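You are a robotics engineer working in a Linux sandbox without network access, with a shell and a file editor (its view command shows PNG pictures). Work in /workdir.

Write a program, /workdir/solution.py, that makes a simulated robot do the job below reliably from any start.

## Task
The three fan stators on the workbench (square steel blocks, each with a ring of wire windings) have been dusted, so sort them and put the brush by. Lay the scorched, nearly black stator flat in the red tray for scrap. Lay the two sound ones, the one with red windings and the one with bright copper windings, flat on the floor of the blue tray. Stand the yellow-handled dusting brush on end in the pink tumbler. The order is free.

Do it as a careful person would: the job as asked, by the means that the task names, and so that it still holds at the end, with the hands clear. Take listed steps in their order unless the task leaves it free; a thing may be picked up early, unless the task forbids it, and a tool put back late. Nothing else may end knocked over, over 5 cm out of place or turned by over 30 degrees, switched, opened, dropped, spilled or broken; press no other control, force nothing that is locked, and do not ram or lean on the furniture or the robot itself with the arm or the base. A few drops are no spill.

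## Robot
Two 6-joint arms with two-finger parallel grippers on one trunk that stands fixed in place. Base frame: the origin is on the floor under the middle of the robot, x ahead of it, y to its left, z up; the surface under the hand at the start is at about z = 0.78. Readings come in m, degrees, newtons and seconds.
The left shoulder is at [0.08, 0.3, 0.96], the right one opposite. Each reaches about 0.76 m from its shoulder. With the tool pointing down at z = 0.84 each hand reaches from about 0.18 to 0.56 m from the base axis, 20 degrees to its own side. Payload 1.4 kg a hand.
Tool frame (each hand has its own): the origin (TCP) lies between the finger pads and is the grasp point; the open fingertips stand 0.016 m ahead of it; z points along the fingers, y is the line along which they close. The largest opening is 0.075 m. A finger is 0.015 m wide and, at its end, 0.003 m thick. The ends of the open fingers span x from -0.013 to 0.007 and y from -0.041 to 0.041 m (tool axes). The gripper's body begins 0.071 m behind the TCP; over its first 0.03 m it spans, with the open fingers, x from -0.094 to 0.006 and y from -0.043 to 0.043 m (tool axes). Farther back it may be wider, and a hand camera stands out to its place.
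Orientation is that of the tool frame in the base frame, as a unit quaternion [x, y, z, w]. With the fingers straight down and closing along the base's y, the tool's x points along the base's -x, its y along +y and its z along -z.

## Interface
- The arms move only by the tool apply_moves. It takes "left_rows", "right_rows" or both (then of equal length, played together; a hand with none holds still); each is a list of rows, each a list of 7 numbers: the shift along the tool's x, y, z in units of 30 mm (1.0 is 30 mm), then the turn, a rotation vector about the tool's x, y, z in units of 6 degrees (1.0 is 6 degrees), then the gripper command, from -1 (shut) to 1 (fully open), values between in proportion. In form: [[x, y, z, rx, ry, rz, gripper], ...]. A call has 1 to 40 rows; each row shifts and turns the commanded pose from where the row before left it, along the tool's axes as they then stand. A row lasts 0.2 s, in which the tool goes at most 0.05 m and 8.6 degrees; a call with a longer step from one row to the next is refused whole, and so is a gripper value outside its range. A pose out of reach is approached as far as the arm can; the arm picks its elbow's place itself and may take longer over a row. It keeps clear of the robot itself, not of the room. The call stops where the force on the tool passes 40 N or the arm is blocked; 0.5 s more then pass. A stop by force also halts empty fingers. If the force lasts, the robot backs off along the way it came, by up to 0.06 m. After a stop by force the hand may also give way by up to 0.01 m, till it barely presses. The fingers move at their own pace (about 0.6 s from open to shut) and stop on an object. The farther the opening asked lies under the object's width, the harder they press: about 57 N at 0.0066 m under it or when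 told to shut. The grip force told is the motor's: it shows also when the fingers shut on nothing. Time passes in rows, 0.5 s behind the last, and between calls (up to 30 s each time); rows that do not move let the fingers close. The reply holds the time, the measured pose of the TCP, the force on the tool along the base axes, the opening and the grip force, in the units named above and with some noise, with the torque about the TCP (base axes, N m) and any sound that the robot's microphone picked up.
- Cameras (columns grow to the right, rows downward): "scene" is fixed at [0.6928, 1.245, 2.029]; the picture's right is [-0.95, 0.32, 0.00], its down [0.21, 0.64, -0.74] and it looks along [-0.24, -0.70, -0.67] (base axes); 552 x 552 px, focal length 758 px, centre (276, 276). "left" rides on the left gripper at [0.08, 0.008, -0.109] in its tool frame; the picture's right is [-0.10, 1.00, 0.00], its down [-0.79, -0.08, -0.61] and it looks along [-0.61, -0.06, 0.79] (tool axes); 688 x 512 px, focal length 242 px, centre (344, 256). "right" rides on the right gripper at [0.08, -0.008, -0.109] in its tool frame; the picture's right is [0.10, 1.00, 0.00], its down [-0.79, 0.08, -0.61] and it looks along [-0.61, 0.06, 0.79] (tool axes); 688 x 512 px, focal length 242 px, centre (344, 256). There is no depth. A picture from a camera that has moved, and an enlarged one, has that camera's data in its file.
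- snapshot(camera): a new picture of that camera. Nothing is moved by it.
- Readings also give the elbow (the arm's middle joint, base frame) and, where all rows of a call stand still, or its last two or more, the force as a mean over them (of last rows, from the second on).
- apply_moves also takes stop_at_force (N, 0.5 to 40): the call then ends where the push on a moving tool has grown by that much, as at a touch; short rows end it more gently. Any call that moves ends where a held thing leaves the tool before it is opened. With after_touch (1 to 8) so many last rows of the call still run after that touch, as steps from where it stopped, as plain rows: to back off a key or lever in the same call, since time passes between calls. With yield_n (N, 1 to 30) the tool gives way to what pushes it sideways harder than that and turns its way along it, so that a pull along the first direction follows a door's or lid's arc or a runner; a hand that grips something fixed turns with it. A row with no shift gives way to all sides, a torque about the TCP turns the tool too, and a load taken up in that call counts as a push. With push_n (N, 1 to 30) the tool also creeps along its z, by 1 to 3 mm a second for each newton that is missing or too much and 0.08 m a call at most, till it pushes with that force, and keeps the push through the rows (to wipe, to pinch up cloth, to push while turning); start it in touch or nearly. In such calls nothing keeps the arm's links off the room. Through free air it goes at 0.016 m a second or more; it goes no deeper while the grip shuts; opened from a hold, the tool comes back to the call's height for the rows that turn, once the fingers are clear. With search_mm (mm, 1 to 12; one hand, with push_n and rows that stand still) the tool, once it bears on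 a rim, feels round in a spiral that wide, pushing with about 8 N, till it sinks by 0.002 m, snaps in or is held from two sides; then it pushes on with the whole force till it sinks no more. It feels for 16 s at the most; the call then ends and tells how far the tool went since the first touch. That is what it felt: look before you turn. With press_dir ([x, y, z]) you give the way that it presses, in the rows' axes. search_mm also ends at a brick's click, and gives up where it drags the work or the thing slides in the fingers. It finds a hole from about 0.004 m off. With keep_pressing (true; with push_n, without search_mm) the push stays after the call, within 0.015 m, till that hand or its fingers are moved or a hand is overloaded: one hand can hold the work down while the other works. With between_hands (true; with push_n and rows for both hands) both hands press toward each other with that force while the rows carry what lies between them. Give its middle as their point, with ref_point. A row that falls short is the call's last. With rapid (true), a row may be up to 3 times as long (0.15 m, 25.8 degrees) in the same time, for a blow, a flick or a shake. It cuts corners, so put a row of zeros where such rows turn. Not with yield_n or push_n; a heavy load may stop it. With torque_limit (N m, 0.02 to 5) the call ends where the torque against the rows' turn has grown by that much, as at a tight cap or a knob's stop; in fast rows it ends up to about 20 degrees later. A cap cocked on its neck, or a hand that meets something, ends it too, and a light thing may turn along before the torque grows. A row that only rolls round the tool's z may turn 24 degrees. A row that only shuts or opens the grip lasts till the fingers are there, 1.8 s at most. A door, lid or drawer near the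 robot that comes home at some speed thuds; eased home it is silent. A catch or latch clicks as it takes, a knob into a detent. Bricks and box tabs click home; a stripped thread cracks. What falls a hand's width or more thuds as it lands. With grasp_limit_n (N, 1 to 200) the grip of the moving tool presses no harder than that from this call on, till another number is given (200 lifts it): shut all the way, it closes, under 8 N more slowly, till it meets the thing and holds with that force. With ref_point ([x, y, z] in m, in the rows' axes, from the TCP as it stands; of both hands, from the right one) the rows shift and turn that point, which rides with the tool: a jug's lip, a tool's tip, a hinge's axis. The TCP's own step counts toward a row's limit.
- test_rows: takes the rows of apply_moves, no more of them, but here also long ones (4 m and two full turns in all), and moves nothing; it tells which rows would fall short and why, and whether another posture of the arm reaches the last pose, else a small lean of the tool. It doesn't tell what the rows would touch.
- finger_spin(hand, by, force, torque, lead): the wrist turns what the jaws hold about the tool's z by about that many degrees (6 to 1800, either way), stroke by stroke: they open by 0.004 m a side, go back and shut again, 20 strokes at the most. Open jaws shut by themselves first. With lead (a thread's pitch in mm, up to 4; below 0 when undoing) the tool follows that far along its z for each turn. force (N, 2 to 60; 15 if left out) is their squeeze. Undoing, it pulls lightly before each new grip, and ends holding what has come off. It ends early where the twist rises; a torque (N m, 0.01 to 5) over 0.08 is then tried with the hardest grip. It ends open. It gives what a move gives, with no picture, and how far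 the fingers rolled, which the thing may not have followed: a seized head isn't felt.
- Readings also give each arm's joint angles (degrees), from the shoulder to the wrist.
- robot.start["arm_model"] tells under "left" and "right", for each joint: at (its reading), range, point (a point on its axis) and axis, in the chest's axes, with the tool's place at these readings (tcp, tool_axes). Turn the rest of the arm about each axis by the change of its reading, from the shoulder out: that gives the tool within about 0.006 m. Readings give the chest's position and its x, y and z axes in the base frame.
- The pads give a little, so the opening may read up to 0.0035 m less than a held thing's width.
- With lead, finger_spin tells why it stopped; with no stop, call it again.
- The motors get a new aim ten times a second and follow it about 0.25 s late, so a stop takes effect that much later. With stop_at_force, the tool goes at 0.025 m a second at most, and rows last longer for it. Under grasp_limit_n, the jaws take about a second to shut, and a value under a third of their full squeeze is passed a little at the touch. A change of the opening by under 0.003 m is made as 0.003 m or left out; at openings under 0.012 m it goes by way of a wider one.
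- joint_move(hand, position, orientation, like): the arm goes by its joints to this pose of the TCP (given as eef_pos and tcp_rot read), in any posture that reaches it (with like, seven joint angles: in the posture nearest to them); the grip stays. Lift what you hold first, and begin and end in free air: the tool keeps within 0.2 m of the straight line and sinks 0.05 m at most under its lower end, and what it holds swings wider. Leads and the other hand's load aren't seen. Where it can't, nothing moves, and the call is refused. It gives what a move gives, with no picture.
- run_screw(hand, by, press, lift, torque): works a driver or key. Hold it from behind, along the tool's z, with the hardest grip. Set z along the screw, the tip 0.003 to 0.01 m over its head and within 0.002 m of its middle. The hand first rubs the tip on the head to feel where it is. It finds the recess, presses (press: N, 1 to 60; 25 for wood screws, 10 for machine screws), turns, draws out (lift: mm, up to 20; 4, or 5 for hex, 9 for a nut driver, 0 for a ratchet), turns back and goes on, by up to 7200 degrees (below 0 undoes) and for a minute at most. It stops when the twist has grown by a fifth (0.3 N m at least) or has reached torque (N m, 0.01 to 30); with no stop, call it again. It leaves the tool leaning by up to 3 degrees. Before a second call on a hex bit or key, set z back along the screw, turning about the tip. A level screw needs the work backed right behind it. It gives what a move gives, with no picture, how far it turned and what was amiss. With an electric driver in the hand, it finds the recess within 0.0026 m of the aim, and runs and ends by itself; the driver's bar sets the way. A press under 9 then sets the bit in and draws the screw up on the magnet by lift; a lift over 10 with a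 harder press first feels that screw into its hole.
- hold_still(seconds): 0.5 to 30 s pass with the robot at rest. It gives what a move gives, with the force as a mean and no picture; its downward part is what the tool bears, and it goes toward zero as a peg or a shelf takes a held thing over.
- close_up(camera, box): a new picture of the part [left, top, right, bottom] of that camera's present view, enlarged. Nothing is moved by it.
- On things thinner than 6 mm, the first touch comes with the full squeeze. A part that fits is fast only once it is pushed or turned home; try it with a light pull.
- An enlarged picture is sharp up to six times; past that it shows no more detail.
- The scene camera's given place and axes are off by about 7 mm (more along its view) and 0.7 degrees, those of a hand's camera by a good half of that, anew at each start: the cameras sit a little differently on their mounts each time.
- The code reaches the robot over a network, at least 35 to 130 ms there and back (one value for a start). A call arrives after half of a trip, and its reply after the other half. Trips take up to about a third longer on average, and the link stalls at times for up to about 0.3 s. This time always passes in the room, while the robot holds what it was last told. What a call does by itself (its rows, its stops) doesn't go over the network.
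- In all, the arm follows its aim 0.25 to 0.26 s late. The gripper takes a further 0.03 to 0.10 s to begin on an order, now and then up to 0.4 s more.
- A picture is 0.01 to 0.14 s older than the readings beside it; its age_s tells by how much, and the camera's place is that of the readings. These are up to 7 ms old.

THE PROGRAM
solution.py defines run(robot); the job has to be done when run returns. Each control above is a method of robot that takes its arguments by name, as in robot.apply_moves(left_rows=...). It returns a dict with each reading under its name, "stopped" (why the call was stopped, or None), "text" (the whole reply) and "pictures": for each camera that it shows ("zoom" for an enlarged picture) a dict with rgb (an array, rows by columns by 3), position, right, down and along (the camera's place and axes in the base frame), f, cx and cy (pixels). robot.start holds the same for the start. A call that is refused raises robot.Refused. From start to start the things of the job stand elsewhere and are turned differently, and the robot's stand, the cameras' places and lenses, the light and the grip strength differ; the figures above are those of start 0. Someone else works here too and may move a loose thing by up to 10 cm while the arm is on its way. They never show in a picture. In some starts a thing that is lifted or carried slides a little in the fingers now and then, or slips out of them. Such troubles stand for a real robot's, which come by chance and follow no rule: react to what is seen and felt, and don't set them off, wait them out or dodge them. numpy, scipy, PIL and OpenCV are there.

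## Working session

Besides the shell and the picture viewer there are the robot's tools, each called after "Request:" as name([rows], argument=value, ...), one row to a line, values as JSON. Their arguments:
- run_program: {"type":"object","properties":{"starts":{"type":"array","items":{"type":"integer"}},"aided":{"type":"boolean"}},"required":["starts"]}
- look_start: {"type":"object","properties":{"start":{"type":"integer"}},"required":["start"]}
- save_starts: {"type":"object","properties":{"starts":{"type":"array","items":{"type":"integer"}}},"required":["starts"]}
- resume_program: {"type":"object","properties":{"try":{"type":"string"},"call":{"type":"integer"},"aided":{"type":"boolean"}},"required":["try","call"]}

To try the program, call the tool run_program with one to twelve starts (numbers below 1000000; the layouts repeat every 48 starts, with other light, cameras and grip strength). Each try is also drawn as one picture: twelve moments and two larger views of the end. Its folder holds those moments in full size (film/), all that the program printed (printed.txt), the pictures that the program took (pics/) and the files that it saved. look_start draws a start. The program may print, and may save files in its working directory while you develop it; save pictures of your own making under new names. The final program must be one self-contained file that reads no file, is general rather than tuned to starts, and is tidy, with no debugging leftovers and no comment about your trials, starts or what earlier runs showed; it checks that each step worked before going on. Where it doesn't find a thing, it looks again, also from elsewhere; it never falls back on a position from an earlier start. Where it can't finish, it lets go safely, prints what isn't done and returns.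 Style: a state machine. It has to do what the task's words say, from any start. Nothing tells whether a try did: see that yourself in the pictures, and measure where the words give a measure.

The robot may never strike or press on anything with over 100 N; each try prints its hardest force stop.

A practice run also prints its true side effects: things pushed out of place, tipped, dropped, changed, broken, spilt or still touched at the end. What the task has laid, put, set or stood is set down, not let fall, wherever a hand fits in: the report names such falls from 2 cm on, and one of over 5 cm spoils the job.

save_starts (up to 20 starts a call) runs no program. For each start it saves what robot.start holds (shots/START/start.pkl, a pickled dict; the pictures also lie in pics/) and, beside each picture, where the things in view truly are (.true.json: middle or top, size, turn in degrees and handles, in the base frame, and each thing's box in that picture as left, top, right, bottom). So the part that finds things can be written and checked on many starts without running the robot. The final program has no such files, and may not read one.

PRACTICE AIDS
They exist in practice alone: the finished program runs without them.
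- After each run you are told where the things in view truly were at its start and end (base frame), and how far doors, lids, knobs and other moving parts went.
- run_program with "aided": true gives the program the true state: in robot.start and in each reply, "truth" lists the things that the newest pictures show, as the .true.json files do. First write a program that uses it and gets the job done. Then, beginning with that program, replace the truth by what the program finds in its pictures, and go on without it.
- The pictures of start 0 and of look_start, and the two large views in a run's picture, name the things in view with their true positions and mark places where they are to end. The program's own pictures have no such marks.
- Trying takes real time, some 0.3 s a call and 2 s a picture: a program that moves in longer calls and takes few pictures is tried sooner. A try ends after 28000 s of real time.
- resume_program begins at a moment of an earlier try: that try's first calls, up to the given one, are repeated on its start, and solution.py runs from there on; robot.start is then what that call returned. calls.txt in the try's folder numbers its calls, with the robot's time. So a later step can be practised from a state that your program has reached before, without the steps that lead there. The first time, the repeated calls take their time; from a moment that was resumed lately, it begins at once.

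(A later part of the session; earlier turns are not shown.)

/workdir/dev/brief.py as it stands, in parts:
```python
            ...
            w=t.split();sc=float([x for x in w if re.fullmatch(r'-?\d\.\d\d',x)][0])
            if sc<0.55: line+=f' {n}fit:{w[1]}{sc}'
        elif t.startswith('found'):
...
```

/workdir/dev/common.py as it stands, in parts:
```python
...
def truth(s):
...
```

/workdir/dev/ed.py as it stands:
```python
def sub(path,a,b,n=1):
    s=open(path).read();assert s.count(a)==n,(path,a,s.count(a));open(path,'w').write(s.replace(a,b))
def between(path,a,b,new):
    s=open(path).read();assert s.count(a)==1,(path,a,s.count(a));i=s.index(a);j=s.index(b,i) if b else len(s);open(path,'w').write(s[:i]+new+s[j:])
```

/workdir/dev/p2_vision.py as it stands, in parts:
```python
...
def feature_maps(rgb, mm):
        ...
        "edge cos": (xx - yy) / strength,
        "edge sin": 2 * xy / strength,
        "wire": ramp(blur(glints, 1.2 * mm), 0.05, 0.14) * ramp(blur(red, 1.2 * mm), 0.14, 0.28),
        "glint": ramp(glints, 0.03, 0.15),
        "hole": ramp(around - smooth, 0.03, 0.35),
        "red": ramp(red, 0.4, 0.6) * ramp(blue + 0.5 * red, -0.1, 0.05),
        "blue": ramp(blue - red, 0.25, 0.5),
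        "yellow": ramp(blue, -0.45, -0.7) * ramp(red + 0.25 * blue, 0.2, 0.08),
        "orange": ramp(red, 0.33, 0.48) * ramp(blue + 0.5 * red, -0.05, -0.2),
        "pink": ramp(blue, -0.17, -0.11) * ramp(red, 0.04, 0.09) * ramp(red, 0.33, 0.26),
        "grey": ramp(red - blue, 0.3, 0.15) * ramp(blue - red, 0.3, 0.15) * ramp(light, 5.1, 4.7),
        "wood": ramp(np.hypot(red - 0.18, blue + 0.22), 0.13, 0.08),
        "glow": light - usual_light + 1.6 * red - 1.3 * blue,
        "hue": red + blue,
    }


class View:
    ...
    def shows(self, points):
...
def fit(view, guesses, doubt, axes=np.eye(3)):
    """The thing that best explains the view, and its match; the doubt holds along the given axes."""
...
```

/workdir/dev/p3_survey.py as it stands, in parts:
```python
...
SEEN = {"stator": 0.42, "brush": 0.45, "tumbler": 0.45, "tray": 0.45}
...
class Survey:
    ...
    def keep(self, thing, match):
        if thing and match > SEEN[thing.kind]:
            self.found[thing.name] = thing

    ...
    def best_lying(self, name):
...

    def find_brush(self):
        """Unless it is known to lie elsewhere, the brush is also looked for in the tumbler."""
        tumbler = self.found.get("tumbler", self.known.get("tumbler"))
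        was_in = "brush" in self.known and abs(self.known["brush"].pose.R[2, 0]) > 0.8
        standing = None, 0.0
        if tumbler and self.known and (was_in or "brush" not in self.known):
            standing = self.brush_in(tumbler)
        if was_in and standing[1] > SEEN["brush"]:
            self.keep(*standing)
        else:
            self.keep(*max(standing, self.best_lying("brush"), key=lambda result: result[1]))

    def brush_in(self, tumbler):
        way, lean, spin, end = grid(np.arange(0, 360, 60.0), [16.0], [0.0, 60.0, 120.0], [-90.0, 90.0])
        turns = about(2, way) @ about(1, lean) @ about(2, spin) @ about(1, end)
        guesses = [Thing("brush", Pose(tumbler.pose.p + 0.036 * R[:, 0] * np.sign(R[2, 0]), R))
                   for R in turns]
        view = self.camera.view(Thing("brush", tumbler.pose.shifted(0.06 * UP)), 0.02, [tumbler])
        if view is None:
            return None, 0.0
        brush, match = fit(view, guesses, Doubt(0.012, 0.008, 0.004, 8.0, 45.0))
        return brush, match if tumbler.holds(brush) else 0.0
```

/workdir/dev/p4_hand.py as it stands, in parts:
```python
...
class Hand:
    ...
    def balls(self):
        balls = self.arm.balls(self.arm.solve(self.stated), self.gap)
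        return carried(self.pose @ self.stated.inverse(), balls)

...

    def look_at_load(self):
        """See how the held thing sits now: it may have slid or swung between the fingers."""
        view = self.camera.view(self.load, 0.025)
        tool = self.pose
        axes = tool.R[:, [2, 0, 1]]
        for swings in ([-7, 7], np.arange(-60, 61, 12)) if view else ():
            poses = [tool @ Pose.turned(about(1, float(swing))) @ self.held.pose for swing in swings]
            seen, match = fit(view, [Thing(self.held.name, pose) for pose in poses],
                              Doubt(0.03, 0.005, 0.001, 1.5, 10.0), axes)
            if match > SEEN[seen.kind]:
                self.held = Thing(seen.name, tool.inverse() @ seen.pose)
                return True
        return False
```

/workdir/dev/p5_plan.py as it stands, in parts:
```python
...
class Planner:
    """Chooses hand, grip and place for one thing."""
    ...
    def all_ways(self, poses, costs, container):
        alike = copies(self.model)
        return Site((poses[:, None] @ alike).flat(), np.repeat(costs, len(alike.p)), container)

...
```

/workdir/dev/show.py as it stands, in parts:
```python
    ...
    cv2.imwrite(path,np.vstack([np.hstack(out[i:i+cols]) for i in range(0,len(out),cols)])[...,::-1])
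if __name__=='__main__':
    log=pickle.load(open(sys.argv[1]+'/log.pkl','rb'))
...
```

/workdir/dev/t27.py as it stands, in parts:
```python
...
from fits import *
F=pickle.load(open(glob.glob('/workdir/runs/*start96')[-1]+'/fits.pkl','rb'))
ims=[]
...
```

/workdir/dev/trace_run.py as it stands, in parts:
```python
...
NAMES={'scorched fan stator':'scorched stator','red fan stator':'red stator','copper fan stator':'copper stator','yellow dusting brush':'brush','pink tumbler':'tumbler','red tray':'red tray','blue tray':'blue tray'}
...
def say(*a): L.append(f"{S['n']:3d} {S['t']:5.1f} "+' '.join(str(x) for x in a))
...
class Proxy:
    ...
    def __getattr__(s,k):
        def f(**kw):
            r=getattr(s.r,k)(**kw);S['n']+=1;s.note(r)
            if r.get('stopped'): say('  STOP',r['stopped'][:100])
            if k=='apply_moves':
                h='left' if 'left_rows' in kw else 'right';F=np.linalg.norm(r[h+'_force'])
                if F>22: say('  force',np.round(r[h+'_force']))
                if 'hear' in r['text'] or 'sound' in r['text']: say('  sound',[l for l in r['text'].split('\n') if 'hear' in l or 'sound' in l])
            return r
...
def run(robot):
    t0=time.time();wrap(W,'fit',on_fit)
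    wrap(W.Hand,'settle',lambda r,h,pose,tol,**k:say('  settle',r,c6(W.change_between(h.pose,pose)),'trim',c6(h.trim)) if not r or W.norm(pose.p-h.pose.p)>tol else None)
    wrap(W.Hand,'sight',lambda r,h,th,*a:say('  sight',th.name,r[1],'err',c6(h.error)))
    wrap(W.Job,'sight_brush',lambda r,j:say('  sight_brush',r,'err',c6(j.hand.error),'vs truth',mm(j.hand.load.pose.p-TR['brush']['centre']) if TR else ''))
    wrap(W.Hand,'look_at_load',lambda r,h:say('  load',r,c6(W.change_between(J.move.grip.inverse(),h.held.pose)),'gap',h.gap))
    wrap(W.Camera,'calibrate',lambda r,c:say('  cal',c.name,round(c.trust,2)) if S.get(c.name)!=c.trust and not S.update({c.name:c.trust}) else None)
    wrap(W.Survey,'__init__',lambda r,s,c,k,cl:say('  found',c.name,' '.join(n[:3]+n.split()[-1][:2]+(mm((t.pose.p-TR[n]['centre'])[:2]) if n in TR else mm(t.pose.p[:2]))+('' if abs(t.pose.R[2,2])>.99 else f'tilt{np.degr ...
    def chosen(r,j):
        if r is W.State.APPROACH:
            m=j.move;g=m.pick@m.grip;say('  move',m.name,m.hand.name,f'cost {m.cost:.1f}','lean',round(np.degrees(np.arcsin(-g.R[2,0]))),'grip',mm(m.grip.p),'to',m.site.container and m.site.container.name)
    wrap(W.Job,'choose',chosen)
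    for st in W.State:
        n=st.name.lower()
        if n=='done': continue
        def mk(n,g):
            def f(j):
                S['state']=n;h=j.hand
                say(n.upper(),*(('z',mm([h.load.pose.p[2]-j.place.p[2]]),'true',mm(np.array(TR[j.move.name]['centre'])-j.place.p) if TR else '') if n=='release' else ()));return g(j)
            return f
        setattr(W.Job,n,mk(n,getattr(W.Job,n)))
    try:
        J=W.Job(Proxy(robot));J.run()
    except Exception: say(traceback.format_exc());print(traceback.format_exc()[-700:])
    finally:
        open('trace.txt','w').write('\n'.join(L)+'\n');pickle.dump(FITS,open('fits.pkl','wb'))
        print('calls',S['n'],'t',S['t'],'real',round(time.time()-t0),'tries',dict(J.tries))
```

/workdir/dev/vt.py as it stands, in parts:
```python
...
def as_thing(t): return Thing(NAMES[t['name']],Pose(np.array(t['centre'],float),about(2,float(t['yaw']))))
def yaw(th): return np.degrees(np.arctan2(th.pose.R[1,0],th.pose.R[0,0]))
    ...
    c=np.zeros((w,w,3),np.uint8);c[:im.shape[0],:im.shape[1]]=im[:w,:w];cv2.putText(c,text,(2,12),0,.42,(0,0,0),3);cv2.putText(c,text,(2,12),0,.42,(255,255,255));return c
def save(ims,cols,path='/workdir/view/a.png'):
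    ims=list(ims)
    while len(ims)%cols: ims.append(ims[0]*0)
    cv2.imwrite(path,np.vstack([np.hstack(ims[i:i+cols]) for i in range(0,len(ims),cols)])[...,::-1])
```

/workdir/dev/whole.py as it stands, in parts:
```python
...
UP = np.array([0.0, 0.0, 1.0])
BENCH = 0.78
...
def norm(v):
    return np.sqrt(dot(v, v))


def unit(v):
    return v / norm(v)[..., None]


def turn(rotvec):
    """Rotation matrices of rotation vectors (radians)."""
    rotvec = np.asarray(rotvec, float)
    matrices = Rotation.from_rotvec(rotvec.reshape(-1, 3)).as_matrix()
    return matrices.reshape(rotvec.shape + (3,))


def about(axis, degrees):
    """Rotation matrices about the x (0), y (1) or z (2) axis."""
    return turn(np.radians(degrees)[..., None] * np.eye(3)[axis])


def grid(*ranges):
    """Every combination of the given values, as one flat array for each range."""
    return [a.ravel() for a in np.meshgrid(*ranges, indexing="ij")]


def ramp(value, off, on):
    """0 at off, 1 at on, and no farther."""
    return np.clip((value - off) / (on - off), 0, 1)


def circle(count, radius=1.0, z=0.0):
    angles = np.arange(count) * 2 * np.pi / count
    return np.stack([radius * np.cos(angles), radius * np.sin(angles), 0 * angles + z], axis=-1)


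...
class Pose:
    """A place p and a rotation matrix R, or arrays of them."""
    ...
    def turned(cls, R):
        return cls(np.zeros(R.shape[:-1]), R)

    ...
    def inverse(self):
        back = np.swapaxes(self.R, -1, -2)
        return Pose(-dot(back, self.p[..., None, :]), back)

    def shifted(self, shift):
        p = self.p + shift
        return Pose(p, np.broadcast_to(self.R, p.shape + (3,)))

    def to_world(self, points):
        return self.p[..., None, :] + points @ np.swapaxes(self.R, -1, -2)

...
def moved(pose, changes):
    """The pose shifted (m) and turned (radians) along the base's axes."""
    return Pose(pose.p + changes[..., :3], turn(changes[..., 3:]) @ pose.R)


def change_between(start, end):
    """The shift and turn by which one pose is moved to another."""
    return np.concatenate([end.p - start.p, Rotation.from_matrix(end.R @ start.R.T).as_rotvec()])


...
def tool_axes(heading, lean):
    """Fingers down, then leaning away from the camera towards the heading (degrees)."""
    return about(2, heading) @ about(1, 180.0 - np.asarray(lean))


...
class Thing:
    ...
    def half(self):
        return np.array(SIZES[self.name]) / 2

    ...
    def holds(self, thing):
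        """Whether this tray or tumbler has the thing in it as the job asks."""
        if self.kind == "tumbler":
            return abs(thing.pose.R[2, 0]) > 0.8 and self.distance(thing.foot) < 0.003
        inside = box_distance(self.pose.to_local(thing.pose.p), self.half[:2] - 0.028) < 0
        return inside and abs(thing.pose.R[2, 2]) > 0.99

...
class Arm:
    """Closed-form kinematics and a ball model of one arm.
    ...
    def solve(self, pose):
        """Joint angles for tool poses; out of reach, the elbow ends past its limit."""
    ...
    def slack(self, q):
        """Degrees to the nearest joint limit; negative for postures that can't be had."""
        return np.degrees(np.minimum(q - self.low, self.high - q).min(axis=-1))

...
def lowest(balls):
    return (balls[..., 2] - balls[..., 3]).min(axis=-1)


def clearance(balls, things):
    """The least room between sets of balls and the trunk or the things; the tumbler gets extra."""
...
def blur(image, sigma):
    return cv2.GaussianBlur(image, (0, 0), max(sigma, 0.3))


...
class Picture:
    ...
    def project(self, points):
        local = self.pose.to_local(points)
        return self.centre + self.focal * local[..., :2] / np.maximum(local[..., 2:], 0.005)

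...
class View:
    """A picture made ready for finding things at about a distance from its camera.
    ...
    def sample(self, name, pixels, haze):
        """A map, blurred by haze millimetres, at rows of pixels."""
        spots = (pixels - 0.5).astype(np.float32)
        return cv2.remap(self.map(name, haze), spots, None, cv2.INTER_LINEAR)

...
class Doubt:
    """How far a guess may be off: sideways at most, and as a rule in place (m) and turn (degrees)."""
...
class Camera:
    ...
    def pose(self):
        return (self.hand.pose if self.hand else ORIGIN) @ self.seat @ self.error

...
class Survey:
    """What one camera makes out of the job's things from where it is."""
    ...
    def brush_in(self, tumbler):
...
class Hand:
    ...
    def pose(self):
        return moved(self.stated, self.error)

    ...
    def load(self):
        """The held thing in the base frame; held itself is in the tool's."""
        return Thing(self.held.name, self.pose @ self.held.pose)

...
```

Request:
run_program(starts=[97,98,99], aided=true)

```text
start 97: the program ran to its end; ended at 191 s after 179 calls; force stops 0; side effects: none; picture: runs/011_start97/film.png
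truly, at the start (base frame, m): scorched fan stator middle [0.337, 0.067, 0.802], turned -135.0 degrees; red tray top [0.388, 0.266, 0.783], turned -66.0 degrees; red fan stator middle [0.541, -0.166, 0.799], turned -50.0 degrees; blue tray top [0.348, -0.242, 0.783], turned 100.0 degrees; copper fan stator middle [0.572, 0.017, 0.804], turned 103.0 degrees; yellow dusting brush middle [0.328, -0.06, 0.785], turned 0.0 degrees; pink tumbler middle [0.553, 0.134, 0.829], turned 103.0 degrees; red tray middle [0.388, 0.266, 0.805], turned -66.0 degrees; blue tray middle [0.348, -0.242, 0.794], turned 100.0 degrees; stator bolt middle [0.517, 0.35, 0.783], turned -130.0 degrees; fan rotor middle [0.567, 0.251, 0.796], turned -70.0 degrees; fan regulator board middle [0.58, -0.375, 0.788], turned -86.0 degrees; fan capacitor middle [0.55, 0.54, 0.787], turned -30.0 degrees; hank of copper wire middle [0.715, -0.145, 0.786], turned -80.0 degrees; hank of burnt wire middle [0.745, -0.225, 0.786], turned -80.0 degrees; lead of the bench iron middle [0.725, -0.449, 0.786]
truly, at the end (base frame, m): scorched fan stator middle [0.388, 0.266, 0.805], turned -156.0 degrees; red tray top [0.388, 0.266, 0.783], turned -66.0 degrees; red fan stator middle [0.352, -0.2, 0.802], turned 8.0 degrees; copper fan stator middle [0.359, -0.275, 0.806], turned 10.0 degrees; yellow dusting brush middle [0.559, 0.126, 0.858], turned 36.0 degrees; pink tumbler middle [0.547, 0.122, 0.829], turned 114.0 degrees; blue tray middle [0.348, -0.242, 0.794], turned 100.0 degrees; red tray middle [0.388, 0.266, 0.805], turned -66.0 degrees
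truly, parts that move: bench scale tare button slides from 0 (shut) to 2 (open) mm: -0 at the start, -0 to -0 on the way, -0 at the end; test key slides from 0 (shut) to 2 (open) mm: -0 at the start, -0 to -0 on the way, -0 at the end; tester power key slides from 0 (shut) to 2 (open) mm: -0 at the start, -0 to -0 on the way, -0 at the end; bottom right small parts cabinet drawer slides from 0 (shut) to 125 (open) mm: 0 at the start, 0 to 0 on the way, 0 at the end; third right small parts cabinet drawer slides from 0 (shut) to 125 (open) mm: 0 at the start, 0 to 0 on the way, 0 at the end
All done.
calls 179 t 188.1 real 167 tries {'red stator': 1, 'scorched stator': 1, 'copper stator': 1, 'brush': 2}

start 98: the program ran to its end; ended at 176 s after 166 calls; force stops 0; side effects: none; picture: runs/011_start98/film.png
truly, at the start (base frame, m): scorched fan stator middle [0.348, -0.047, 0.802], turned -64.0 degrees; red tray top [0.387, 0.26, 0.783], turned 34.0 degrees; red fan stator middle [0.627, -0.253, 0.799], turned 136.0 degrees; blue tray top [0.385, -0.352, 0.783], turned 170.0 degrees; copper fan stator middle [0.614, -0.136, 0.804], turned 113.0 degrees; yellow dusting brush middle [0.386, -0.167, 0.785], turned 10.0 degrees; pink tumbler middle [0.491, -0.035, 0.829], turned -114.0 degrees; red tray middle [0.387, 0.26, 0.805], turned 34.0 degrees; blue tray middle [0.385, -0.352, 0.794], turned 170.0 degrees; stator bolt middle [0.567, 0.3, 0.783], turned -130.0 degrees; fan rotor middle [0.617, 0.201, 0.796], turned -70.0 degrees; stator bolt middle [0.613, 0.397, 0.783], turned 20.0 degrees; stator bolt middle [0.635, 0.333, 0.783], turned -60.0 degrees; fan regulator board middle [0.63, -0.425, 0.788], turned -86.0 degrees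; fan capacitor middle [0.6, 0.49, 0.787], turned -30.0 degrees; stator bolt middle [0.649, 0.425, 0.783], turned -15.0 degrees
truly, at the end (base frame, m): scorched fan stator middle [0.389, 0.262, 0.805], turned 33.0 degrees; red tray top [0.387, 0.26, 0.783], turned 34.0 degrees; red fan stator middle [0.369, -0.346, 0.802], turned 75.0 degrees; blue tray top [0.385, -0.352, 0.783], turned 170.0 degrees; copper fan stator middle [0.441, -0.363, 0.806], turned 79.0 degrees; yellow dusting brush middle [0.507, -0.044, 0.862], turned -32.0 degrees; pink tumbler middle [0.491, -0.035, 0.829], turned -114.0 degrees; blue tray middle [0.385, -0.352, 0.794], turned 170.0 degrees; red tray middle [0.387, 0.26, 0.805], turned 34.0 degrees
truly, parts that move: test key slides from 0 (shut) to 2 (open) mm: -0 at the start, -0 to -0 on the way, -0 at the end; tester power key slides from 0 (shut) to 2 (open) mm: -0 at the start, -0 to -0 on the way, -0 at the end; bench scale tare button slides from 0 (shut) to 2 (open) mm: -0 at the start, -0 to -0 on the way, -0 at the end
All done.
calls 166 t 173.7 real 156 tries {'scorched stator': 1, 'copper stator': 1, 'red stator': 1, 'brush': 1}

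start 99: the program ran to its end; ended at 188 s after 176 calls; force stops 1, the hardest at 40 N; side effects: none; picture: runs/011_start99/film.png
truly, at the start (base frame, m): scorched fan stator middle [0.417, 0.078, 0.802], turned 105.0 degrees; red tray top [0.484, 0.355, 0.783], turned -98.0 degrees; red fan stator middle [0.604, -0.202, 0.799], turned 144.0 degrees; blue tray top [0.417, -0.231, 0.783], turned -84.0 degrees; copper fan stator middle [0.571, -0.098, 0.804], turned -13.0 degrees; yellow dusting brush middle [0.495, 0.032, 0.785], turned -84.0 degrees; pink tumbler middle [0.603, 0.046, 0.829], turned 11.0 degrees; blue tray middle [0.417, -0.231, 0.794], turned -84.0 degrees; red tray middle [0.484, 0.355, 0.805], turned -98.0 degrees; stator bolt middle [0.617, 0.35, 0.783], turned -130.0 degrees; fan rotor middle [0.667, 0.251, 0.796], turned -70.0 degrees; fan regulator board middle [0.68, -0.375, 0.788], turned -86.0 degrees
truly, at the end (base frame, m): scorched fan stator middle [0.483, 0.354, 0.805], turned 171.0 degrees; red tray top [0.484, 0.355, 0.783], turned -98.0 degrees; red fan stator middle [0.415, -0.195, 0.802], turned -174.0 degrees; blue tray top [0.417, -0.231, 0.783], turned -84.0 degrees; copper fan stator middle [0.424, -0.272, 0.806], turned -86.0 degrees; yellow dusting brush middle [0.62, 0.048, 0.862], turned 15.0 degrees; pink tumbler middle [0.602, 0.043, 0.829], turned 16.0 degrees
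truly, parts that move: test key slides from 0 (shut) to 2 (open) mm: -0 at the start, -0 to -0 on the way, -0 at the end; tester power key slides from 0 (shut) to 2 (open) mm: -0 at the start, -0 to -0 on the way, -0 at the end; bench scale tare button slides from 0 (shut) to 2 (open) mm: -0 at the start, -0 to -0 on the way, -0 at the end; station power key slides from 0 (shut) to 2 (open) mm: -0 at the start, -0 to -0 on the way, -0 at the end
Stopped in APPROACH: stopped in row 1 (right hand): the force on the tool passed its limit at 40 N (the readings are from after the stop); the commanded pose is now the measured one
All done.
calls 176 t 186.1 real 166 tries {'scorched stator': 1, 'copper stator': 1, 'red stator': 1, 'brush': 2}
```

```bash
cd /workdir/dev; python3 brief.py '011*'; grep -B12 -A6 STOP ../runs/011_start99/trace.txt | cut -c1-150
```

```text
== 011_start97

13 red stator right cost 0.3 lean 15 grip [0,0,4] to blue tray | 27CAR REL[9,7,3]
48 scorched stator left cost 0.5 lean 0 grip [0,0,4] to red tray | 59CAR REL[0,2,0]
81 copper stator right cost 1.7 lean 40 grip [0,0,4] to blue tray | 92CAR 93fit:copper0.52 REL[2,8,1]
115 brush right cost 0.4 lean -5 grip [37,0,11] to tumbler | 123fit:brush-0.01 123sightF:brush 123REC
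136 brush right cost 1.1 lean 0 grip [36,0,11] to tumbler | 149CAR 150load[7,-1,9][0,-12,0]gap0.0252 153load[9,-1,15][0,-15,0]gap0.0251 155fit:brush0.46 sb:T[-10,-9,0][-10,3,16] REL[8,-1,-12] 179found6s:
== 011_start98

14 scorched stator left cost 0.5 lean 0 grip [0,0,4] to red tray | 28CAR REL[-1,-1,1]
51 copper stator right cost 0.8 lean 35 grip [0,0,4] to blue tray | 55fit:copper0.53 64CAR 65fit:copper0.49 68fit:copper0.47 REL[14,-1,2]
85 red stator right cost 1.1 lean 40 grip [0,0,4] to blue tray | 101CAR 102fit:red0.41 102fit:red0.54 102load[3,0,4][-1,12,-1]gap0.06 105fit:red0.49 105load[9,1,11][-1,20,-1]gap0.0598 109fit:red0.51 109load[6,1,12][-1,11,-1]gap0.0598 REL[19,1,7]
130 brush right cost 0.5 lean -5 grip [37,0,11] to tumbler | 140CAR 141load[-1,0,6][0,-9,0]gap0.0248 143load[-3,0,14][0,-11,0]gap0.0248 sb:T[-14,7,0][-8,6,-6] REL[7,-7,5] 166found6s:
== 011_start99

13 scorched stator left cost 0.5 lean 0 grip [0,0,4] to red tray | 25CAR REL[-1,0,0]
46 copper stator right cost 0.6 lean 30 grip [0,0,4] to blue tray | 59CAR 63fit:copper0.53 REL[2,1,1]
80 red stator right cost 1.2 lean 35 grip [0,0,4] to blue tray | 91CAR 92load[4,1,6][0,7,0]gap0.06 95load[5,0,9][0,16,0]gap0.06 99load[3,0,7][0,7,0]gap0.06 REL[2,1,3]
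120 brush right cost 1.0 lean -10 grip [39,0,12] to tumbler | 127<STOP stopped in row 1 (right hand): the force on the tool passed its l> 127REC
137 brush right cost 1.0 lean -10 grip [39,0,12] to tumbler | 150CAR 151load[-5,0,7][0,-6,0]gap0.025 sb:T[-10,-3,0][-6,0,6] REL[9,0,-9] 176found6s:
111 115.8   fit red stator 0.73 d [1,-1,1]
111 115.8   sight red stator True err [-2,-5,-4][0,1,1]
111 115.8 SURVEY
120 122.6   found scene tumtu[1,-3] redtr[2,-1] blutr[0,-2] scost[0,-1] redst[1,-2] copst[1,-2] brubr[0,-1]
120 122.6 SEARCH
120 122.6 CHOOSE
120 122.6   move brush right cost 1.0 lean -10 grip [39,0,12] to tumbler
120 122.6 APPROACH
123 131.2   fit brush 0.96 d [0,13,-3]
123 131.2   sight brush True err [-1,-14,2][1,-1,0]
126 133.6   fit brush 0.94 d [-1,0,-1]
126 133.6   sight brush True err [1,-13,3][1,-1,2]
127 134.8   STOP stopped in row 1 (right hand): the force on the tool passed its limit at 40 N (the readings are from
127 134.8 RECOVER
128 136.6 SURVEY
137 142.1   found scene tumtu[1,-3] redtr[2,-1] blutr[0,-2] scost[0,-1] redst[1,-3] copst[1,-2] brubr[0,-1]
137 142.1 SEARCH
137 142.1 CHOOSE
137 142.1   move brush right cost 1.0 lean -10 grip [39,0,12] to tumbler
```

```bash
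cd /workdir/dev; cat > fits.py <<'E'
"""python3 fits.py RUN:from-to[:part,part] ... : draw the fits"""
import sys,pickle,glob,cv2,numpy as np
def drawfit(e,w):
    rgb=cv2.imdecode(e['rgb'],1);k=w/max(rgb.shape[:2]);im=cv2.resize(rgb,None,fx=k,fy=k,interpolation=cv2.INTER_AREA)
    for f,wt,P in e['marks']:
        l=(P-e['pose'][0])@e['pose'][1]
        for u,v in (e['c']+e['f']*l[:,:2]/np.maximum(l[:,2:],.005))*k:
            if wt>0 and abs(u)<1e4 and abs(v)<1e4: cv2.circle(im,(int(u*8-4),int(v*8-4)),24 if f=='hole' else 5,(0,255,0) if f in('edge','hole') else (0,255,255),1 if f=='hole' else -1,cv2.LINE_AA,3)
    c=np.zeros((w,w,3),np.uint8);c[:im.shape[0],:im.shape[1]]=im[:w,:w];t=f"{e['n']} {e['state'][:7]} {e['name'][:10]} {e['match']:.2f}"
    cv2.putText(c,t,(2,12),0,.42,(0,0,0),3);cv2.putText(c,t,(2,12),0,.42,(255,255,255));return c
def save(ims,cols):
    while len(ims)%cols: ims.append(ims[0]*0)
    cv2.imwrite('/workdir/view/a.png',np.vstack([np.hstack(ims[i:i+cols]) for i in range(0,len(ims),cols)])[...,::-1])
def run_fits(r): return pickle.load(open(sorted(glob.glob(f'/workdir/runs/*start{r}' if '_' not in r else f'/workdir/runs/{r}'))[-1]+'/fits.pkl','rb'))
def pick(args):
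    out=[]
    for a in args:
        r,span,*parts=a.split(':');lo,hi=(span.split('-')*2)[:2];parts=parts[0].split(',') if parts else ['']
        out+=[e for e in run_fits(r) if int(lo)<=e['n']<=int(hi) and any(k in e['name']+e['state'] for k in parts)]
    return out
if __name__=='__main__':
    F=pick(sys.argv[1:]);cols=3 if len(F)<=3 else 4 if len(F)<=8 else 5 if len(F)<=10 else 6;save([drawfit(e,min(380,1500//cols)) for e in F[:24]],cols);print(len(F))
E
python3 fits.py 98:55 98:65-68:stator 98:102-105:stator 97:150-156:brush 97:179:brush 98:166:brush 99:176:brush
```

```text
12
```

View /workdir/view/a.png

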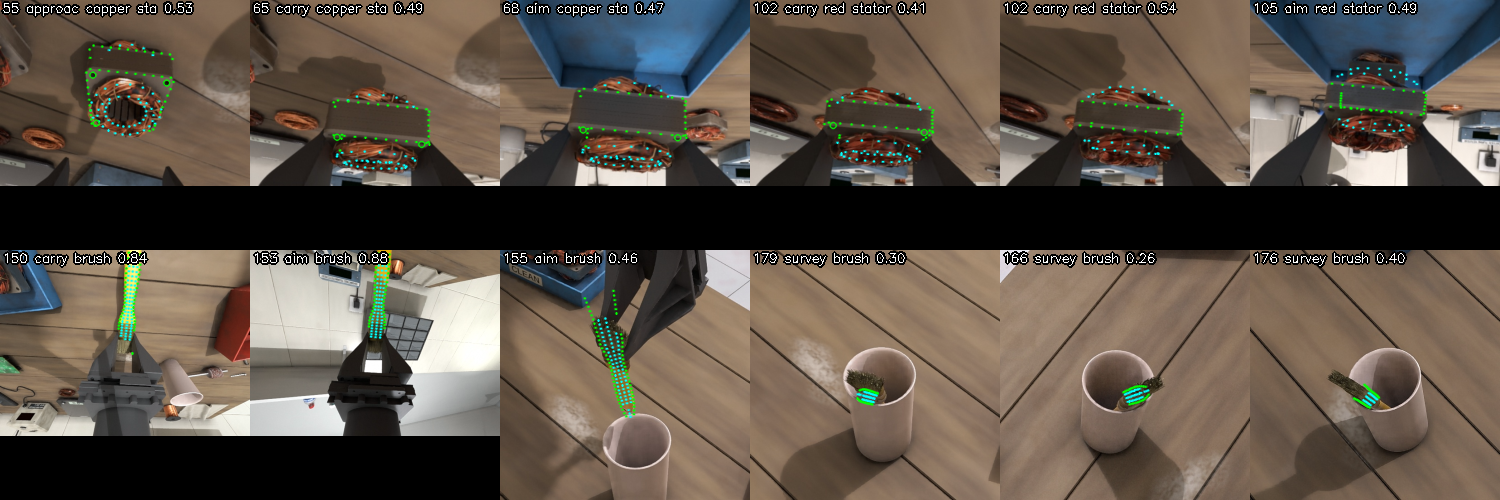

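```bash
cd /workdir/dev; cat > t30.py <<'E'
from fits import *
for r in sys.argv[1:]:
  for e in run_fits(r):
    if e['state'] in('carry','aim') and e['name']=='brush':
        t=e['truth'];ft=t.get('foot_top_z');g=e['guess'][0]
        print(r,e['n'],f"{e['match']:.2f}",'hand' if np.linalg.norm(e['pose'][0]-e['p'])<.3 else 'scene','fit-true',((e['p']-t['centre'])*1e3).round(),'guess-true',((g[0]-t['centre'])*1e3).round(),'slope fit',round(np.degrees(np.arcsin(e['R'][2,0]))),'true',ft and round(np.degrees(np.arcsin(min(1,(ft[1]-ft[0]-0.008)/0.161)))),t.get('tilt'))
E
python3 t30.py 96 97 98 99
```

```text
96 259 0.86 hand fit-true [ 0.  4. -1.] guess-true [-1.  2.  0.] slope fit 3 true 1 0
96 261 0.88 hand fit-true [3. 4. 0.] guess-true [11.  3.  4.] slope fit 89 true 74 87
96 263 0.53 scene fit-true [ 4. 12. -5.] guess-true [3. 4. 0.] slope fit 80 true 74 87
96 267 0.84 hand fit-true [13. 10. -3.] guess-true [10. 11. -3.] slope fit 89 true 74 93
96 269 0.60 scene fit-true [ 9. 20. -9.] guess-true [13. 10. -3.] slope fit 79 true 74 93
96 271 0.83 hand fit-true [ 11.  20. -11.] guess-true [17. 19. -8.] slope fit 77 true 74 97
96 273 0.65 scene fit-true [ 14.  25. -12.] guess-true [ 11.  20. -11.] slope fit 80 true 76 97
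97 150 0.84 hand fit-true [-6. -3. -5.] guess-true [ 3. -3. -0.] slope fit 13 true 1 0
97 153 0.88 hand fit-true [ 1. 12. 16.] guess-true [ 1. 12. 20.] slope fit 87 true 72 77
97 155 0.46 scene fit-true [ 5. -0. 22.] guess-true [ 1. 12. 16.] slope fit 83 true 72 77
98 141 0.88 hand fit-true [ 1. -2. 10.] guess-true [ 2. -1. 12.] slope fit 7 true 5 4
98 143 0.88 hand fit-true [ 6. -2. -6.] guess-true [ 2. -0. -4.] slope fit 88 true 73 86
98 145 0.81 scene fit-true [ 2. -3. -5.] guess-true [ 6. -2. -6.] slope fit 83 true 73 86
99 151 0.93 hand fit-true [ 1. -2.  3.] guess-true [ 1. -0.  6.] slope fit 6 true 2 2
99 154 0.97 hand fit-true [4. 2. 6.] guess-true [11.  2.  8.] slope fit 86 true 73 81
99 156 0.72 scene fit-true [3. 5. 5.] guess-true [4. 2. 6.] slope fit 79 true 73 81
```

```bash
cd /workdir/dev; cat >> vt.py <<'E'
def view_of(e,**k):
    pic=Picture(cv2.imdecode(e['rgb'],1),Pose(*e['pose']),e['f'],e['c'])
    return View(pic,norm(pic.pose.p-e['p']),**k)
def mm(v): return str((np.asarray(v)*1000).round().astype(int).tolist()).replace(' ','')
def c6(c): return mm(c[:3])+str(np.degrees(c[3:]).round().astype(int).tolist()).replace(' ','')
E
cat > t31.py <<'E'
from vt import *
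from fits import run_fits
for r in sys.argv[1:]:
  nom=None;last=None
  for e in run_fits(r):
    if e['state'] in('carry','aim') and e['name'] in GOALS and norm(e['pose'][0]-e['p'])<.3 and len(e['guess'])==2:
        cam=Pose(*e['pose'])
        if e['state']=='carry' and last!=e['name']:
            a,b=[Pose(*g) for g in e['guess']];c=change_between(a,b);nom=cam.inverse()@moved(a,c/2);ax=cam.R.T@unit(c[3:]);last=e['name']
        y=cam.R@ax;P=cam@nom;v=view_of(e);z=unit(np.cross(np.cross(y,P.p-cam.p),y));axes=np.stack([z,np.cross(y,z),y],-1)
        A,ma=fit(v,[Thing(e['name'],P)],Doubt(0.03,0.004,0.001,1.5,1.5),axes)
        piv=P.p+(P.R[:,0]*0.036 if e['name']=='brush' else 0)
        gs=[Thing(e['name'],Pose(piv+turn(np.radians(s)*y)@(P.p-piv),turn(np.radians(s)*y)@P.R)) for s in (-60,-45,-30,-15,15,30,45,60)]
        B,mb=fit(v,gs,Doubt(0.03,0.004,0.001,1.5,6),axes)
        d=change_between(P,A.pose);d2=change_between(P,B.pose)
        print(r,e['n'],e['name'][:5],f'{ma:.2f}',mm(d[:3]@axes),round(np.degrees(d[3:]@y)),f'| {mb:.2f}',mm(d2[:3]@axes),round(np.degrees(d2[3:]@y)))
E
python3 t31.py 96 97 98 99 | paste - - | expand -t 62
```

```text
96 34 red s 0.67 [-1,1,0] -1 | 0.66 [-1,1,0] -1               96 38 red s 0.63 [-1,0,0] 0 | 0.64 [-1,0,0] 0
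96 76 scorc 0.59 [0,-2,1] -1 | 0.59 [0,-2,1] -1               96 79 scorc 0.63 [-1,-2,0] -1 | 0.62 [0,-2,0] -1
96 215 coppe 0.64 [-2,-1,0] 1 | 0.64 [-2,0,0] 2               96 218 coppe 0.69 [-1,-1,1] 1 | 0.69 [-1,-1,1] 1
96 222 coppe 0.75 [-2,-1,0] 1 | 0.75 [-2,0,0] 2               96 259 brush 0.84 [0,1,1] 0 | 0.83 [-7,-4,1] 10
96 261 brush 0.84 [2,2,1] 0 | 0.92 [8,3,2] -14                96 267 brush 0.81 [3,2,1] 0 | 0.89 [8,2,1] -14
96 271 brush 0.81 [3,3,1] 0 | 0.81 [8,5,2] -9                 97 28 red s 0.69 [-3,0,0] 0 | 0.70 [-3,1,0] 4
97 31 red s 0.71 [-2,1,0] 3 | 0.73 [-3,2,0] 5                 97 60 scorc 0.66 [2,0,-1] -1 | 0.66 [2,0,-1] -1
97 63 scorc 0.62 [1,0,0] 0 | 0.62 [1,0,0] -1                  97 93 coppe 0.49 [3,0,-1] 0 | 0.54 [3,1,-1] 6
97 96 coppe 0.52 [2,0,0] 1 | 0.51 [2,0,0] 1                   97 150 brush 0.81 [3,7,-1] 0 | 0.81 [9,9,-1] -12
97 153 brush 0.85 [4,8,-1] 0 | 0.85 [10,12,-1] -15            98 29 scorc 0.55 [-2,0,0] 0 | 0.55 [-2,0,0] 0
98 32 scorc 0.59 [-2,0,0] 0 | 0.59 [-2,0,0] 0                 98 65 coppe 0.43 [2,-3,0] 2 | 0.44 [2,-2,0] 8
98 68 coppe 0.40 [2,-3,-2] 3 | 0.42 [1,-1,-2] 5               98 102 red s 0.36 [0,0,-1] -1 | 0.45 [0,10,-1] 21
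98 105 red s 0.49 [-2,2,-1] -1 | 0.51 [-2,1,-1] -3            98 109 red s 0.56 [-1,3,-1] -3 | 0.57 [-2,2,0] -6
98 113 red s 0.56 [-1,3,-1] -3 | 0.57 [-1,3,-1] -5            98 141 brush 0.85 [7,-1,0] 0 | 0.92 [18,3,0] -16
98 143 brush 0.86 [14,2,0] 0 | 0.94 [18,2,0] -15              99 26 scorc 0.53 [-1,-2,0] 0 | 0.53 [-2,-2,0] 0
99 28 scorc 0.61 [-2,-2,0] -1 | 0.61 [-2,-2,0] -2             99 60 coppe 0.56 [2,-4,0] 0 | 0.55 [2,-4,-1] 0
99 63 coppe 0.53 [1,-4,-1] 0 | 0.52 [2,-2,-1] 3               99 92 red s 0.51 [-4,1,-1] 1 | 0.50 [-4,2,-1] 4
99 95 red s 0.55 [-4,1,-1] 0 | 0.55 [-4,1,-1] 2               99 99 red s 0.47 [-4,1,-1] 1 | 0.48 [1,7,0] 7
99 103 red s 0.51 [-4,1,-1] 1 | 0.51 [-4,2,-1] 2              99 151 brush 0.90 [2,-3,-1] 0 | 0.91 [9,1,0] -12
99 154 brush 0.94 [4,-3,-1] 0 | 0.94 [8,2,-1] -8              
```

```bash
cd /workdir/dev; cat > t32.py <<'E'
from vt import *
from fits import run_fits
class C: pass
for r in sys.argv[1:]:
  out=[]
  F=[e for e in run_fits(r) if e['state']=='survey' and e['name']=='tumbler']
  for e in F[:2]+F[-1:]:
        tb=Thing('tumbler',Pose(e['p'],e['R']));s=Survey.__new__(Survey);s.camera=C();s.camera.view=lambda *a:view_of(e,solids=[tb.distance])
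        t=time.time();b,m=s.brush_in(tb);out.append(f"{e['n']}:{m:.2f} tumbler {e['match']:.2f}")
  print(r,out,round(time.time()-t,1))
E
python3 t32.py 96 97 98 99
```

```text
96 ['7:0.29 tumbler 0.84', '52:0.20 tumbler 0.83', '288:0.21 tumbler 0.22'] 0.1
97 ['7:0.21 tumbler 0.82', '42:0.16 tumbler 0.81', '171:0.00 tumbler 0.08'] 0.1
98 ['7:0.16 tumbler 0.78', '45:0.16 tumbler 0.77', '160:0.27 tumbler 0.50'] 0.1
99 ['7:0.00 tumbler 0.82', '40:0.24 tumbler 0.83', '170:0.51 tumbler 0.65'] 0.1
```

```bash
cd /workdir/dev; cat > t33.py <<'E'
from vt import *
from fits import run_fits
def rb(v):
    logs=np.log(blur(v.picture.rgb.astype(np.float32),0.7)+8);red,blue=logs[...,0]-logs[...,1],logs[...,2]-logs[...,1]
    wood=(np.abs(red-.18)<.12)&(np.abs(blue+.24)<.12)
    if wood.mean()>.1: red,blue=red-np.median(red[wood])+.18,blue-np.median(blue[wood])-.21
    v.maps['r'],v.maps['b'],v.maps['l']=red,blue,logs.mean(2)
for r in sys.argv[1:]:
  F=[e for e in run_fits(r) if e['name']=='brush' and e['match']>.25 and e['state']in('survey','approach')]
  for e in (F[0],[e for e in F if e['state']=='approach'][0],F[-1]):
    v=view_of(e);rb(v);P=Pose(e['p'],e['R']);o=[]
    for x0,x1 in((-.05,0),(.022,.048),(.054,.074)):
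        px=v.picture.project(P.to_world(np.outer(np.linspace(x0,x1,9),[1,0,0])))[None]
        o.append(' '.join(f"{np.median(v.sample(k,px,1.0)):.2f}" for k in 'rbl'))
    print(r,e['n'],e['state'][:3],' | '.join(o))
E
python3 t33.py 96 97 98 99
```

```text
96 14 sur 0.12 -0.90 5.15 | 0.19 -0.69 4.73 | 0.11 -0.36 4.99
96 247 app 0.11 -0.73 5.23 | 0.19 -0.74 4.71 | 0.11 -0.36 4.96
96 298 sur 0.33 -0.75 4.45 | 0.26 -0.62 4.27 | 0.21 -0.60 4.42
97 13 sur 0.11 -0.75 5.19 | 0.20 -0.64 4.52 | 0.11 -0.33 4.92
97 118 app 0.13 -0.89 5.22 | 0.20 -0.69 4.78 | 0.11 -0.36 5.12
97 179 sur 0.22 -0.29 4.28 | 0.22 -0.20 4.32 | 0.13 -0.09 5.00
98 14 sur 0.26 -0.84 4.85 | 0.20 -0.72 4.65 | 0.12 -0.41 4.86
98 133 app 0.27 -1.04 4.83 | 0.21 -0.74 4.46 | 0.12 -0.37 4.87
98 166 sur 0.15 -0.43 4.05 | 0.20 -0.12 3.85 | 0.18 -0.09 4.27
99 13 sur 0.22 -1.19 4.96 | 0.19 -0.71 4.64 | 0.10 -0.36 4.94
99 123 app 0.19 -0.87 5.11 | 0.19 -0.74 4.60 | 0.10 -0.36 4.93
99 176 sur 0.25 -0.46 4.48 | 0.23 -0.69 4.08 | 0.13 -0.42 4.17
```

```bash
cd /workdir/dev; python3 - <<'E'
from ed import *
sub('p2_vision.py','''        "orange":''','''        "straw": ramp(red + blue, -0.12, -0.22) * ramp(red, 0.0, 0.06),
        "orange":''')
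between('p3_survey.py','    def find_brush(self):',None,'''    def find_brush(self):
        """A brush that was stood in the tumbler is first looked for there, a lost one last."""
        tumbler = self.found.get("tumbler", self.known.get("tumbler"))
        stood = "brush" in self.known and abs(self.known["brush"].pose.R[2, 0]) > 0.8
        if tumbler and stood:
            self.keep(*self.brush_in(tumbler))
        if "brush" not in self.found:
            self.keep(*self.best_lying("brush"))
        if tumbler and not stood and "brush" in self.clues and "brush" not in self.found:
            self.keep(*self.brush_in(tumbler))

    def brush_in(self, tumbler):
        """Often seen end on, a standing brush is judged by how much of its colour shows."""
        view = self.camera.view(Thing("brush", tumbler.pose.shifted(0.06 * UP)), 0.0, [tumbler])
        if view is None:
            return None, 0.0
        x, y = np.meshgrid(*[np.arange(-0.06, 0.061, 0.002)] * 2)
        over = tumbler.pose.p + np.stack([x, y, 0 * x + 0.075], axis=-1)
        area = view.sample("straw", view.picture.project(over), 1.0).sum() * 0.002 ** 2
        way, lean, spin, end = grid(np.arange(0, 360, 60.0), [16.0], [0.0, 60.0, 120.0], [-90.0, 90.0])
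        turns = about(2, way) @ about(1, lean) @ about(2, spin) @ about(1, end)
        guesses = [Thing("brush", Pose(tumbler.pose.p + 0.036 * R[:, 0] * np.sign(R[2, 0]), R))
                   for R in turns]
        brush, _ = fit(view, guesses, Doubt(0.012, 0.008, 0.004, 8.0, 45.0))
        return brush if tumbler.holds(brush) else guesses[0], area / (4 * np.prod(brush.half[1:]))
''')
between('p4_hand.py','    def look_at_load(self):',None,'''    def look_at_load(self):
        """Notice if the held thing has clearly slid or swung between the fingers."""
        load, tool = self.load, self.pose
        view = self.camera.view(load, 0.025)
        if view is None:
            return
        axes = tool.R[:, [2, 0, 1]]
        swings = [Thing(load.name, tool @ Pose.turned(about(1, swing)) @ self.held.pose)
                  for swing in np.arange(-60, 61, 15.0)]
        slid, match = fit(view, [load], Doubt(0.03, 0.004, 0.001, 1.5, 1.5), axes)
        swung, swung_match = fit(view, swings, Doubt(0.03, 0.004, 0.001, 1.5, 6.0), axes)
        shift = np.cross(slid.pose.p - load.pose.p, unit(load.pose.p - view.eye))
        if swung_match > max(match + 0.15, SEEN[load.kind]):
            self.held = Thing(load.name, tool.inverse() @ swung.pose)
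        elif match > SEEN[load.kind] and norm(shift) > 0.008:
            self.held = Thing(load.name, tool.inverse() @ slid.pose)
''')
sub('trace_run.py',"if F>22: say('  force',np.round(r[h+'_force']))","if F>25: say('  force',np.round(r[h+'_force']),'q',np.round(r[h+'_joint angles']))\n                FORCES.append((S['n'],S['state'],r[h+'_force'],r[h+'_joint angles']))")
sub('trace_run.py',"L=[];","L=[];FORCES=[];")
sub('trace_run.py',"pickle.dump(FITS,open('fits.pkl','wb'))","pickle.dump(FITS,open('fits.pkl','wb'));pickle.dump(FORCES,open('forces.pkl','wb'))")
sub('brief.py',"if sc<0.55:","if sc<0.5 and 'stator' not in t or sc<0.42:")
E
python3 t32.py 96 97 98 99; cat > t34.py <<'E'
from vt import *
from common import *
import p5_plan as P
class H: pass
hands=[]
for n,s in(('left',1),('right',-1)):
    h=H();h.arm=Arm(s);h.name=n;hands.append(h)
for s,name in((37,'red stator'),(44,'copper stator')):
    T={NAMES[t['name']]:as_thing(t) for t in truth(s) if t['name'] in NAMES and 'centre' in t}
    print(s,{k:(t.pose.p[:2].round(2).tolist(),round(yaw(t))) for k,t in T.items()})
    pl=Planner(name,T,np.array(load(s)['pictures']['scene']['position']))
    lean,off=grid(np.arange(20,76,5.),[0,.016]);grips=Pose(np.stack([-off,0*off,0*off+.004],-1),tool_axes(0*lean,lean))
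    st=pl.all_ways(T[name].pose[None],[0.],None);tools=st.poses[:,None]@grips
    for h in hands:
        q=h.arm.solve(tools);q2=h.arm.solve(tools.shifted(.07*UP));sl=np.minimum(h.arm.slack(q),h.arm.slack(q2));sl[tools.R[...,2,2]>0]=-99
        b=h.arm.balls(q,.075);room=clearance(b,pl.others);hh=lowest(b[...,24:,:])-BENCH
        for i in np.argsort(-sl.ravel())[:40:3]:
            w,g=np.unravel_index(i,sl.shape)
            if sl[w,g]>-14: print(h.name,w,lean[g],off[g],'slack',sl[w,g].round(),np.degrees(q[w,g]).round(),'room',(room[w,g]*1e3).round(),'h',(hh[w,g]*1e3).round())
E
python3 t34.py
```

```text
96 ['7:0.01 tumbler 0.84', '52:0.00 tumbler 0.83', '288:2.22 tumbler 0.22'] 0.1
97 ['7:0.01 tumbler 0.82', '42:0.02 tumbler 0.81', '171:0.00 tumbler 0.08'] 0.1
98 ['7:0.01 tumbler 0.78', '45:0.01 tumbler 0.77', '160:1.69 tumbler 0.50'] 0.1
99 ['7:1.48 tumbler 0.82', '40:1.44 tumbler 0.83', '170:1.85 tumbler 0.65'] 0.1
37 {'scorched stator': ([0.44, 0.16], 13), 'red stator': ([0.68, -0.06], 52), 'copper stator': ([0.65, 0.08], -10), 'brush': ([0.48, 0.09], -177), 'tumbler': ([0.67, 0.18], 171), 'red tray': ([0.49, 0.33], 38), 'blue tray': ([0.5, -0.17], -27)}
left 6 75.0 0.016 slack 28.0 [-28.  73.  62. -29. -10.   3.] room 15.0 h -46.0
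left 6 65.0 0.016 slack 14.0 [-28.  74.  50.  -9.  -9.   4.] room 18.0 h -20.0
left 6 65.0 0.0 slack -1.0 [-29.  81.  36.  -2.  -9.   4.] room 26.0 h -20.0
right 0 75.0 0.016 slack 40.0 [ 11.  67.  74. -31.  39. -13.] room -3.0 h -46.0
right 0 70.0 0.0 slack 30.0 [ 13.  68.  65. -18.  36. -16.] room -6.0 h -33.0
right 0 60.0 0.016 slack 22.0 [ 13.  67.  60.   0.  33. -22.] room -7.0 h -7.0
right 0 55.0 0.0 slack -1.0 [ 15.  74.  42.  16.  30. -23.] room -10.0 h 6.0
44 {'scorched stator': ([0.43, 0.16], 15), 'red stator': ([0.63, -0.16], -152), 'copper stator': ([0.63, 0.02], 114), 'brush': ([0.4, -0.06], 63), 'tumbler': ([0.53, 0.06], -154), 'red tray': ([0.4, 0.34], -18), 'blue tray': ([0.46, -0.34], -121)}
left 4 70.0 0.016 slack 40.0 [-15.  62.  75. -18. -47.  23.] room -27.0 h -28.0
left 4 70.0 0.0 slack 36.0 [-16.  64.  71. -16. -46.  22.] room -18.0 h -28.0
left 6 75.0 0.016 slack 28.0 [-40.  68.  65. -13.  60. -27.] room -23.0 h -41.0
left 6 70.0 0.016 slack 25.0 [-39.  68.  61.  -0.  57. -34.] room -23.0 h -28.0
left 4 55.0 0.016 slack 18.0 [-18.  64.  59.  14. -38.  33.] room -23.0 h 11.0
left 4 55.0 0.0 slack 11.0 [-19.  67.  52.  16. -37.  32.] room -11.0 h 11.0
left 6 60.0 0.0 slack 0.0 [-36.  73.  43.  23.  48. -40.] room -14.0 h -2.0
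right 6 70.0 0.016 slack 52.0 [ 31.  58.  88. -36.  -6.   2.] room -23.0 h -28.0
right 6 75.0 0.0 slack 46.0 [ 31.  62.  85. -42.  -6.   2.] room -18.0 h -41.0
right 6 65.0 0.0 slack 42.0 [ 30.  60.  78. -23.  -6.   3.] room -16.0 h -15.0
right 6 55.0 0.0 slack 26.0 [30. 62. 65. -2. -5.  4.] room -12.0 h 11.0
right 6 45.0 0.016 slack 12.0 [30. 64. 54. 16. -4.  4.] room -17.0 h 37.0
```

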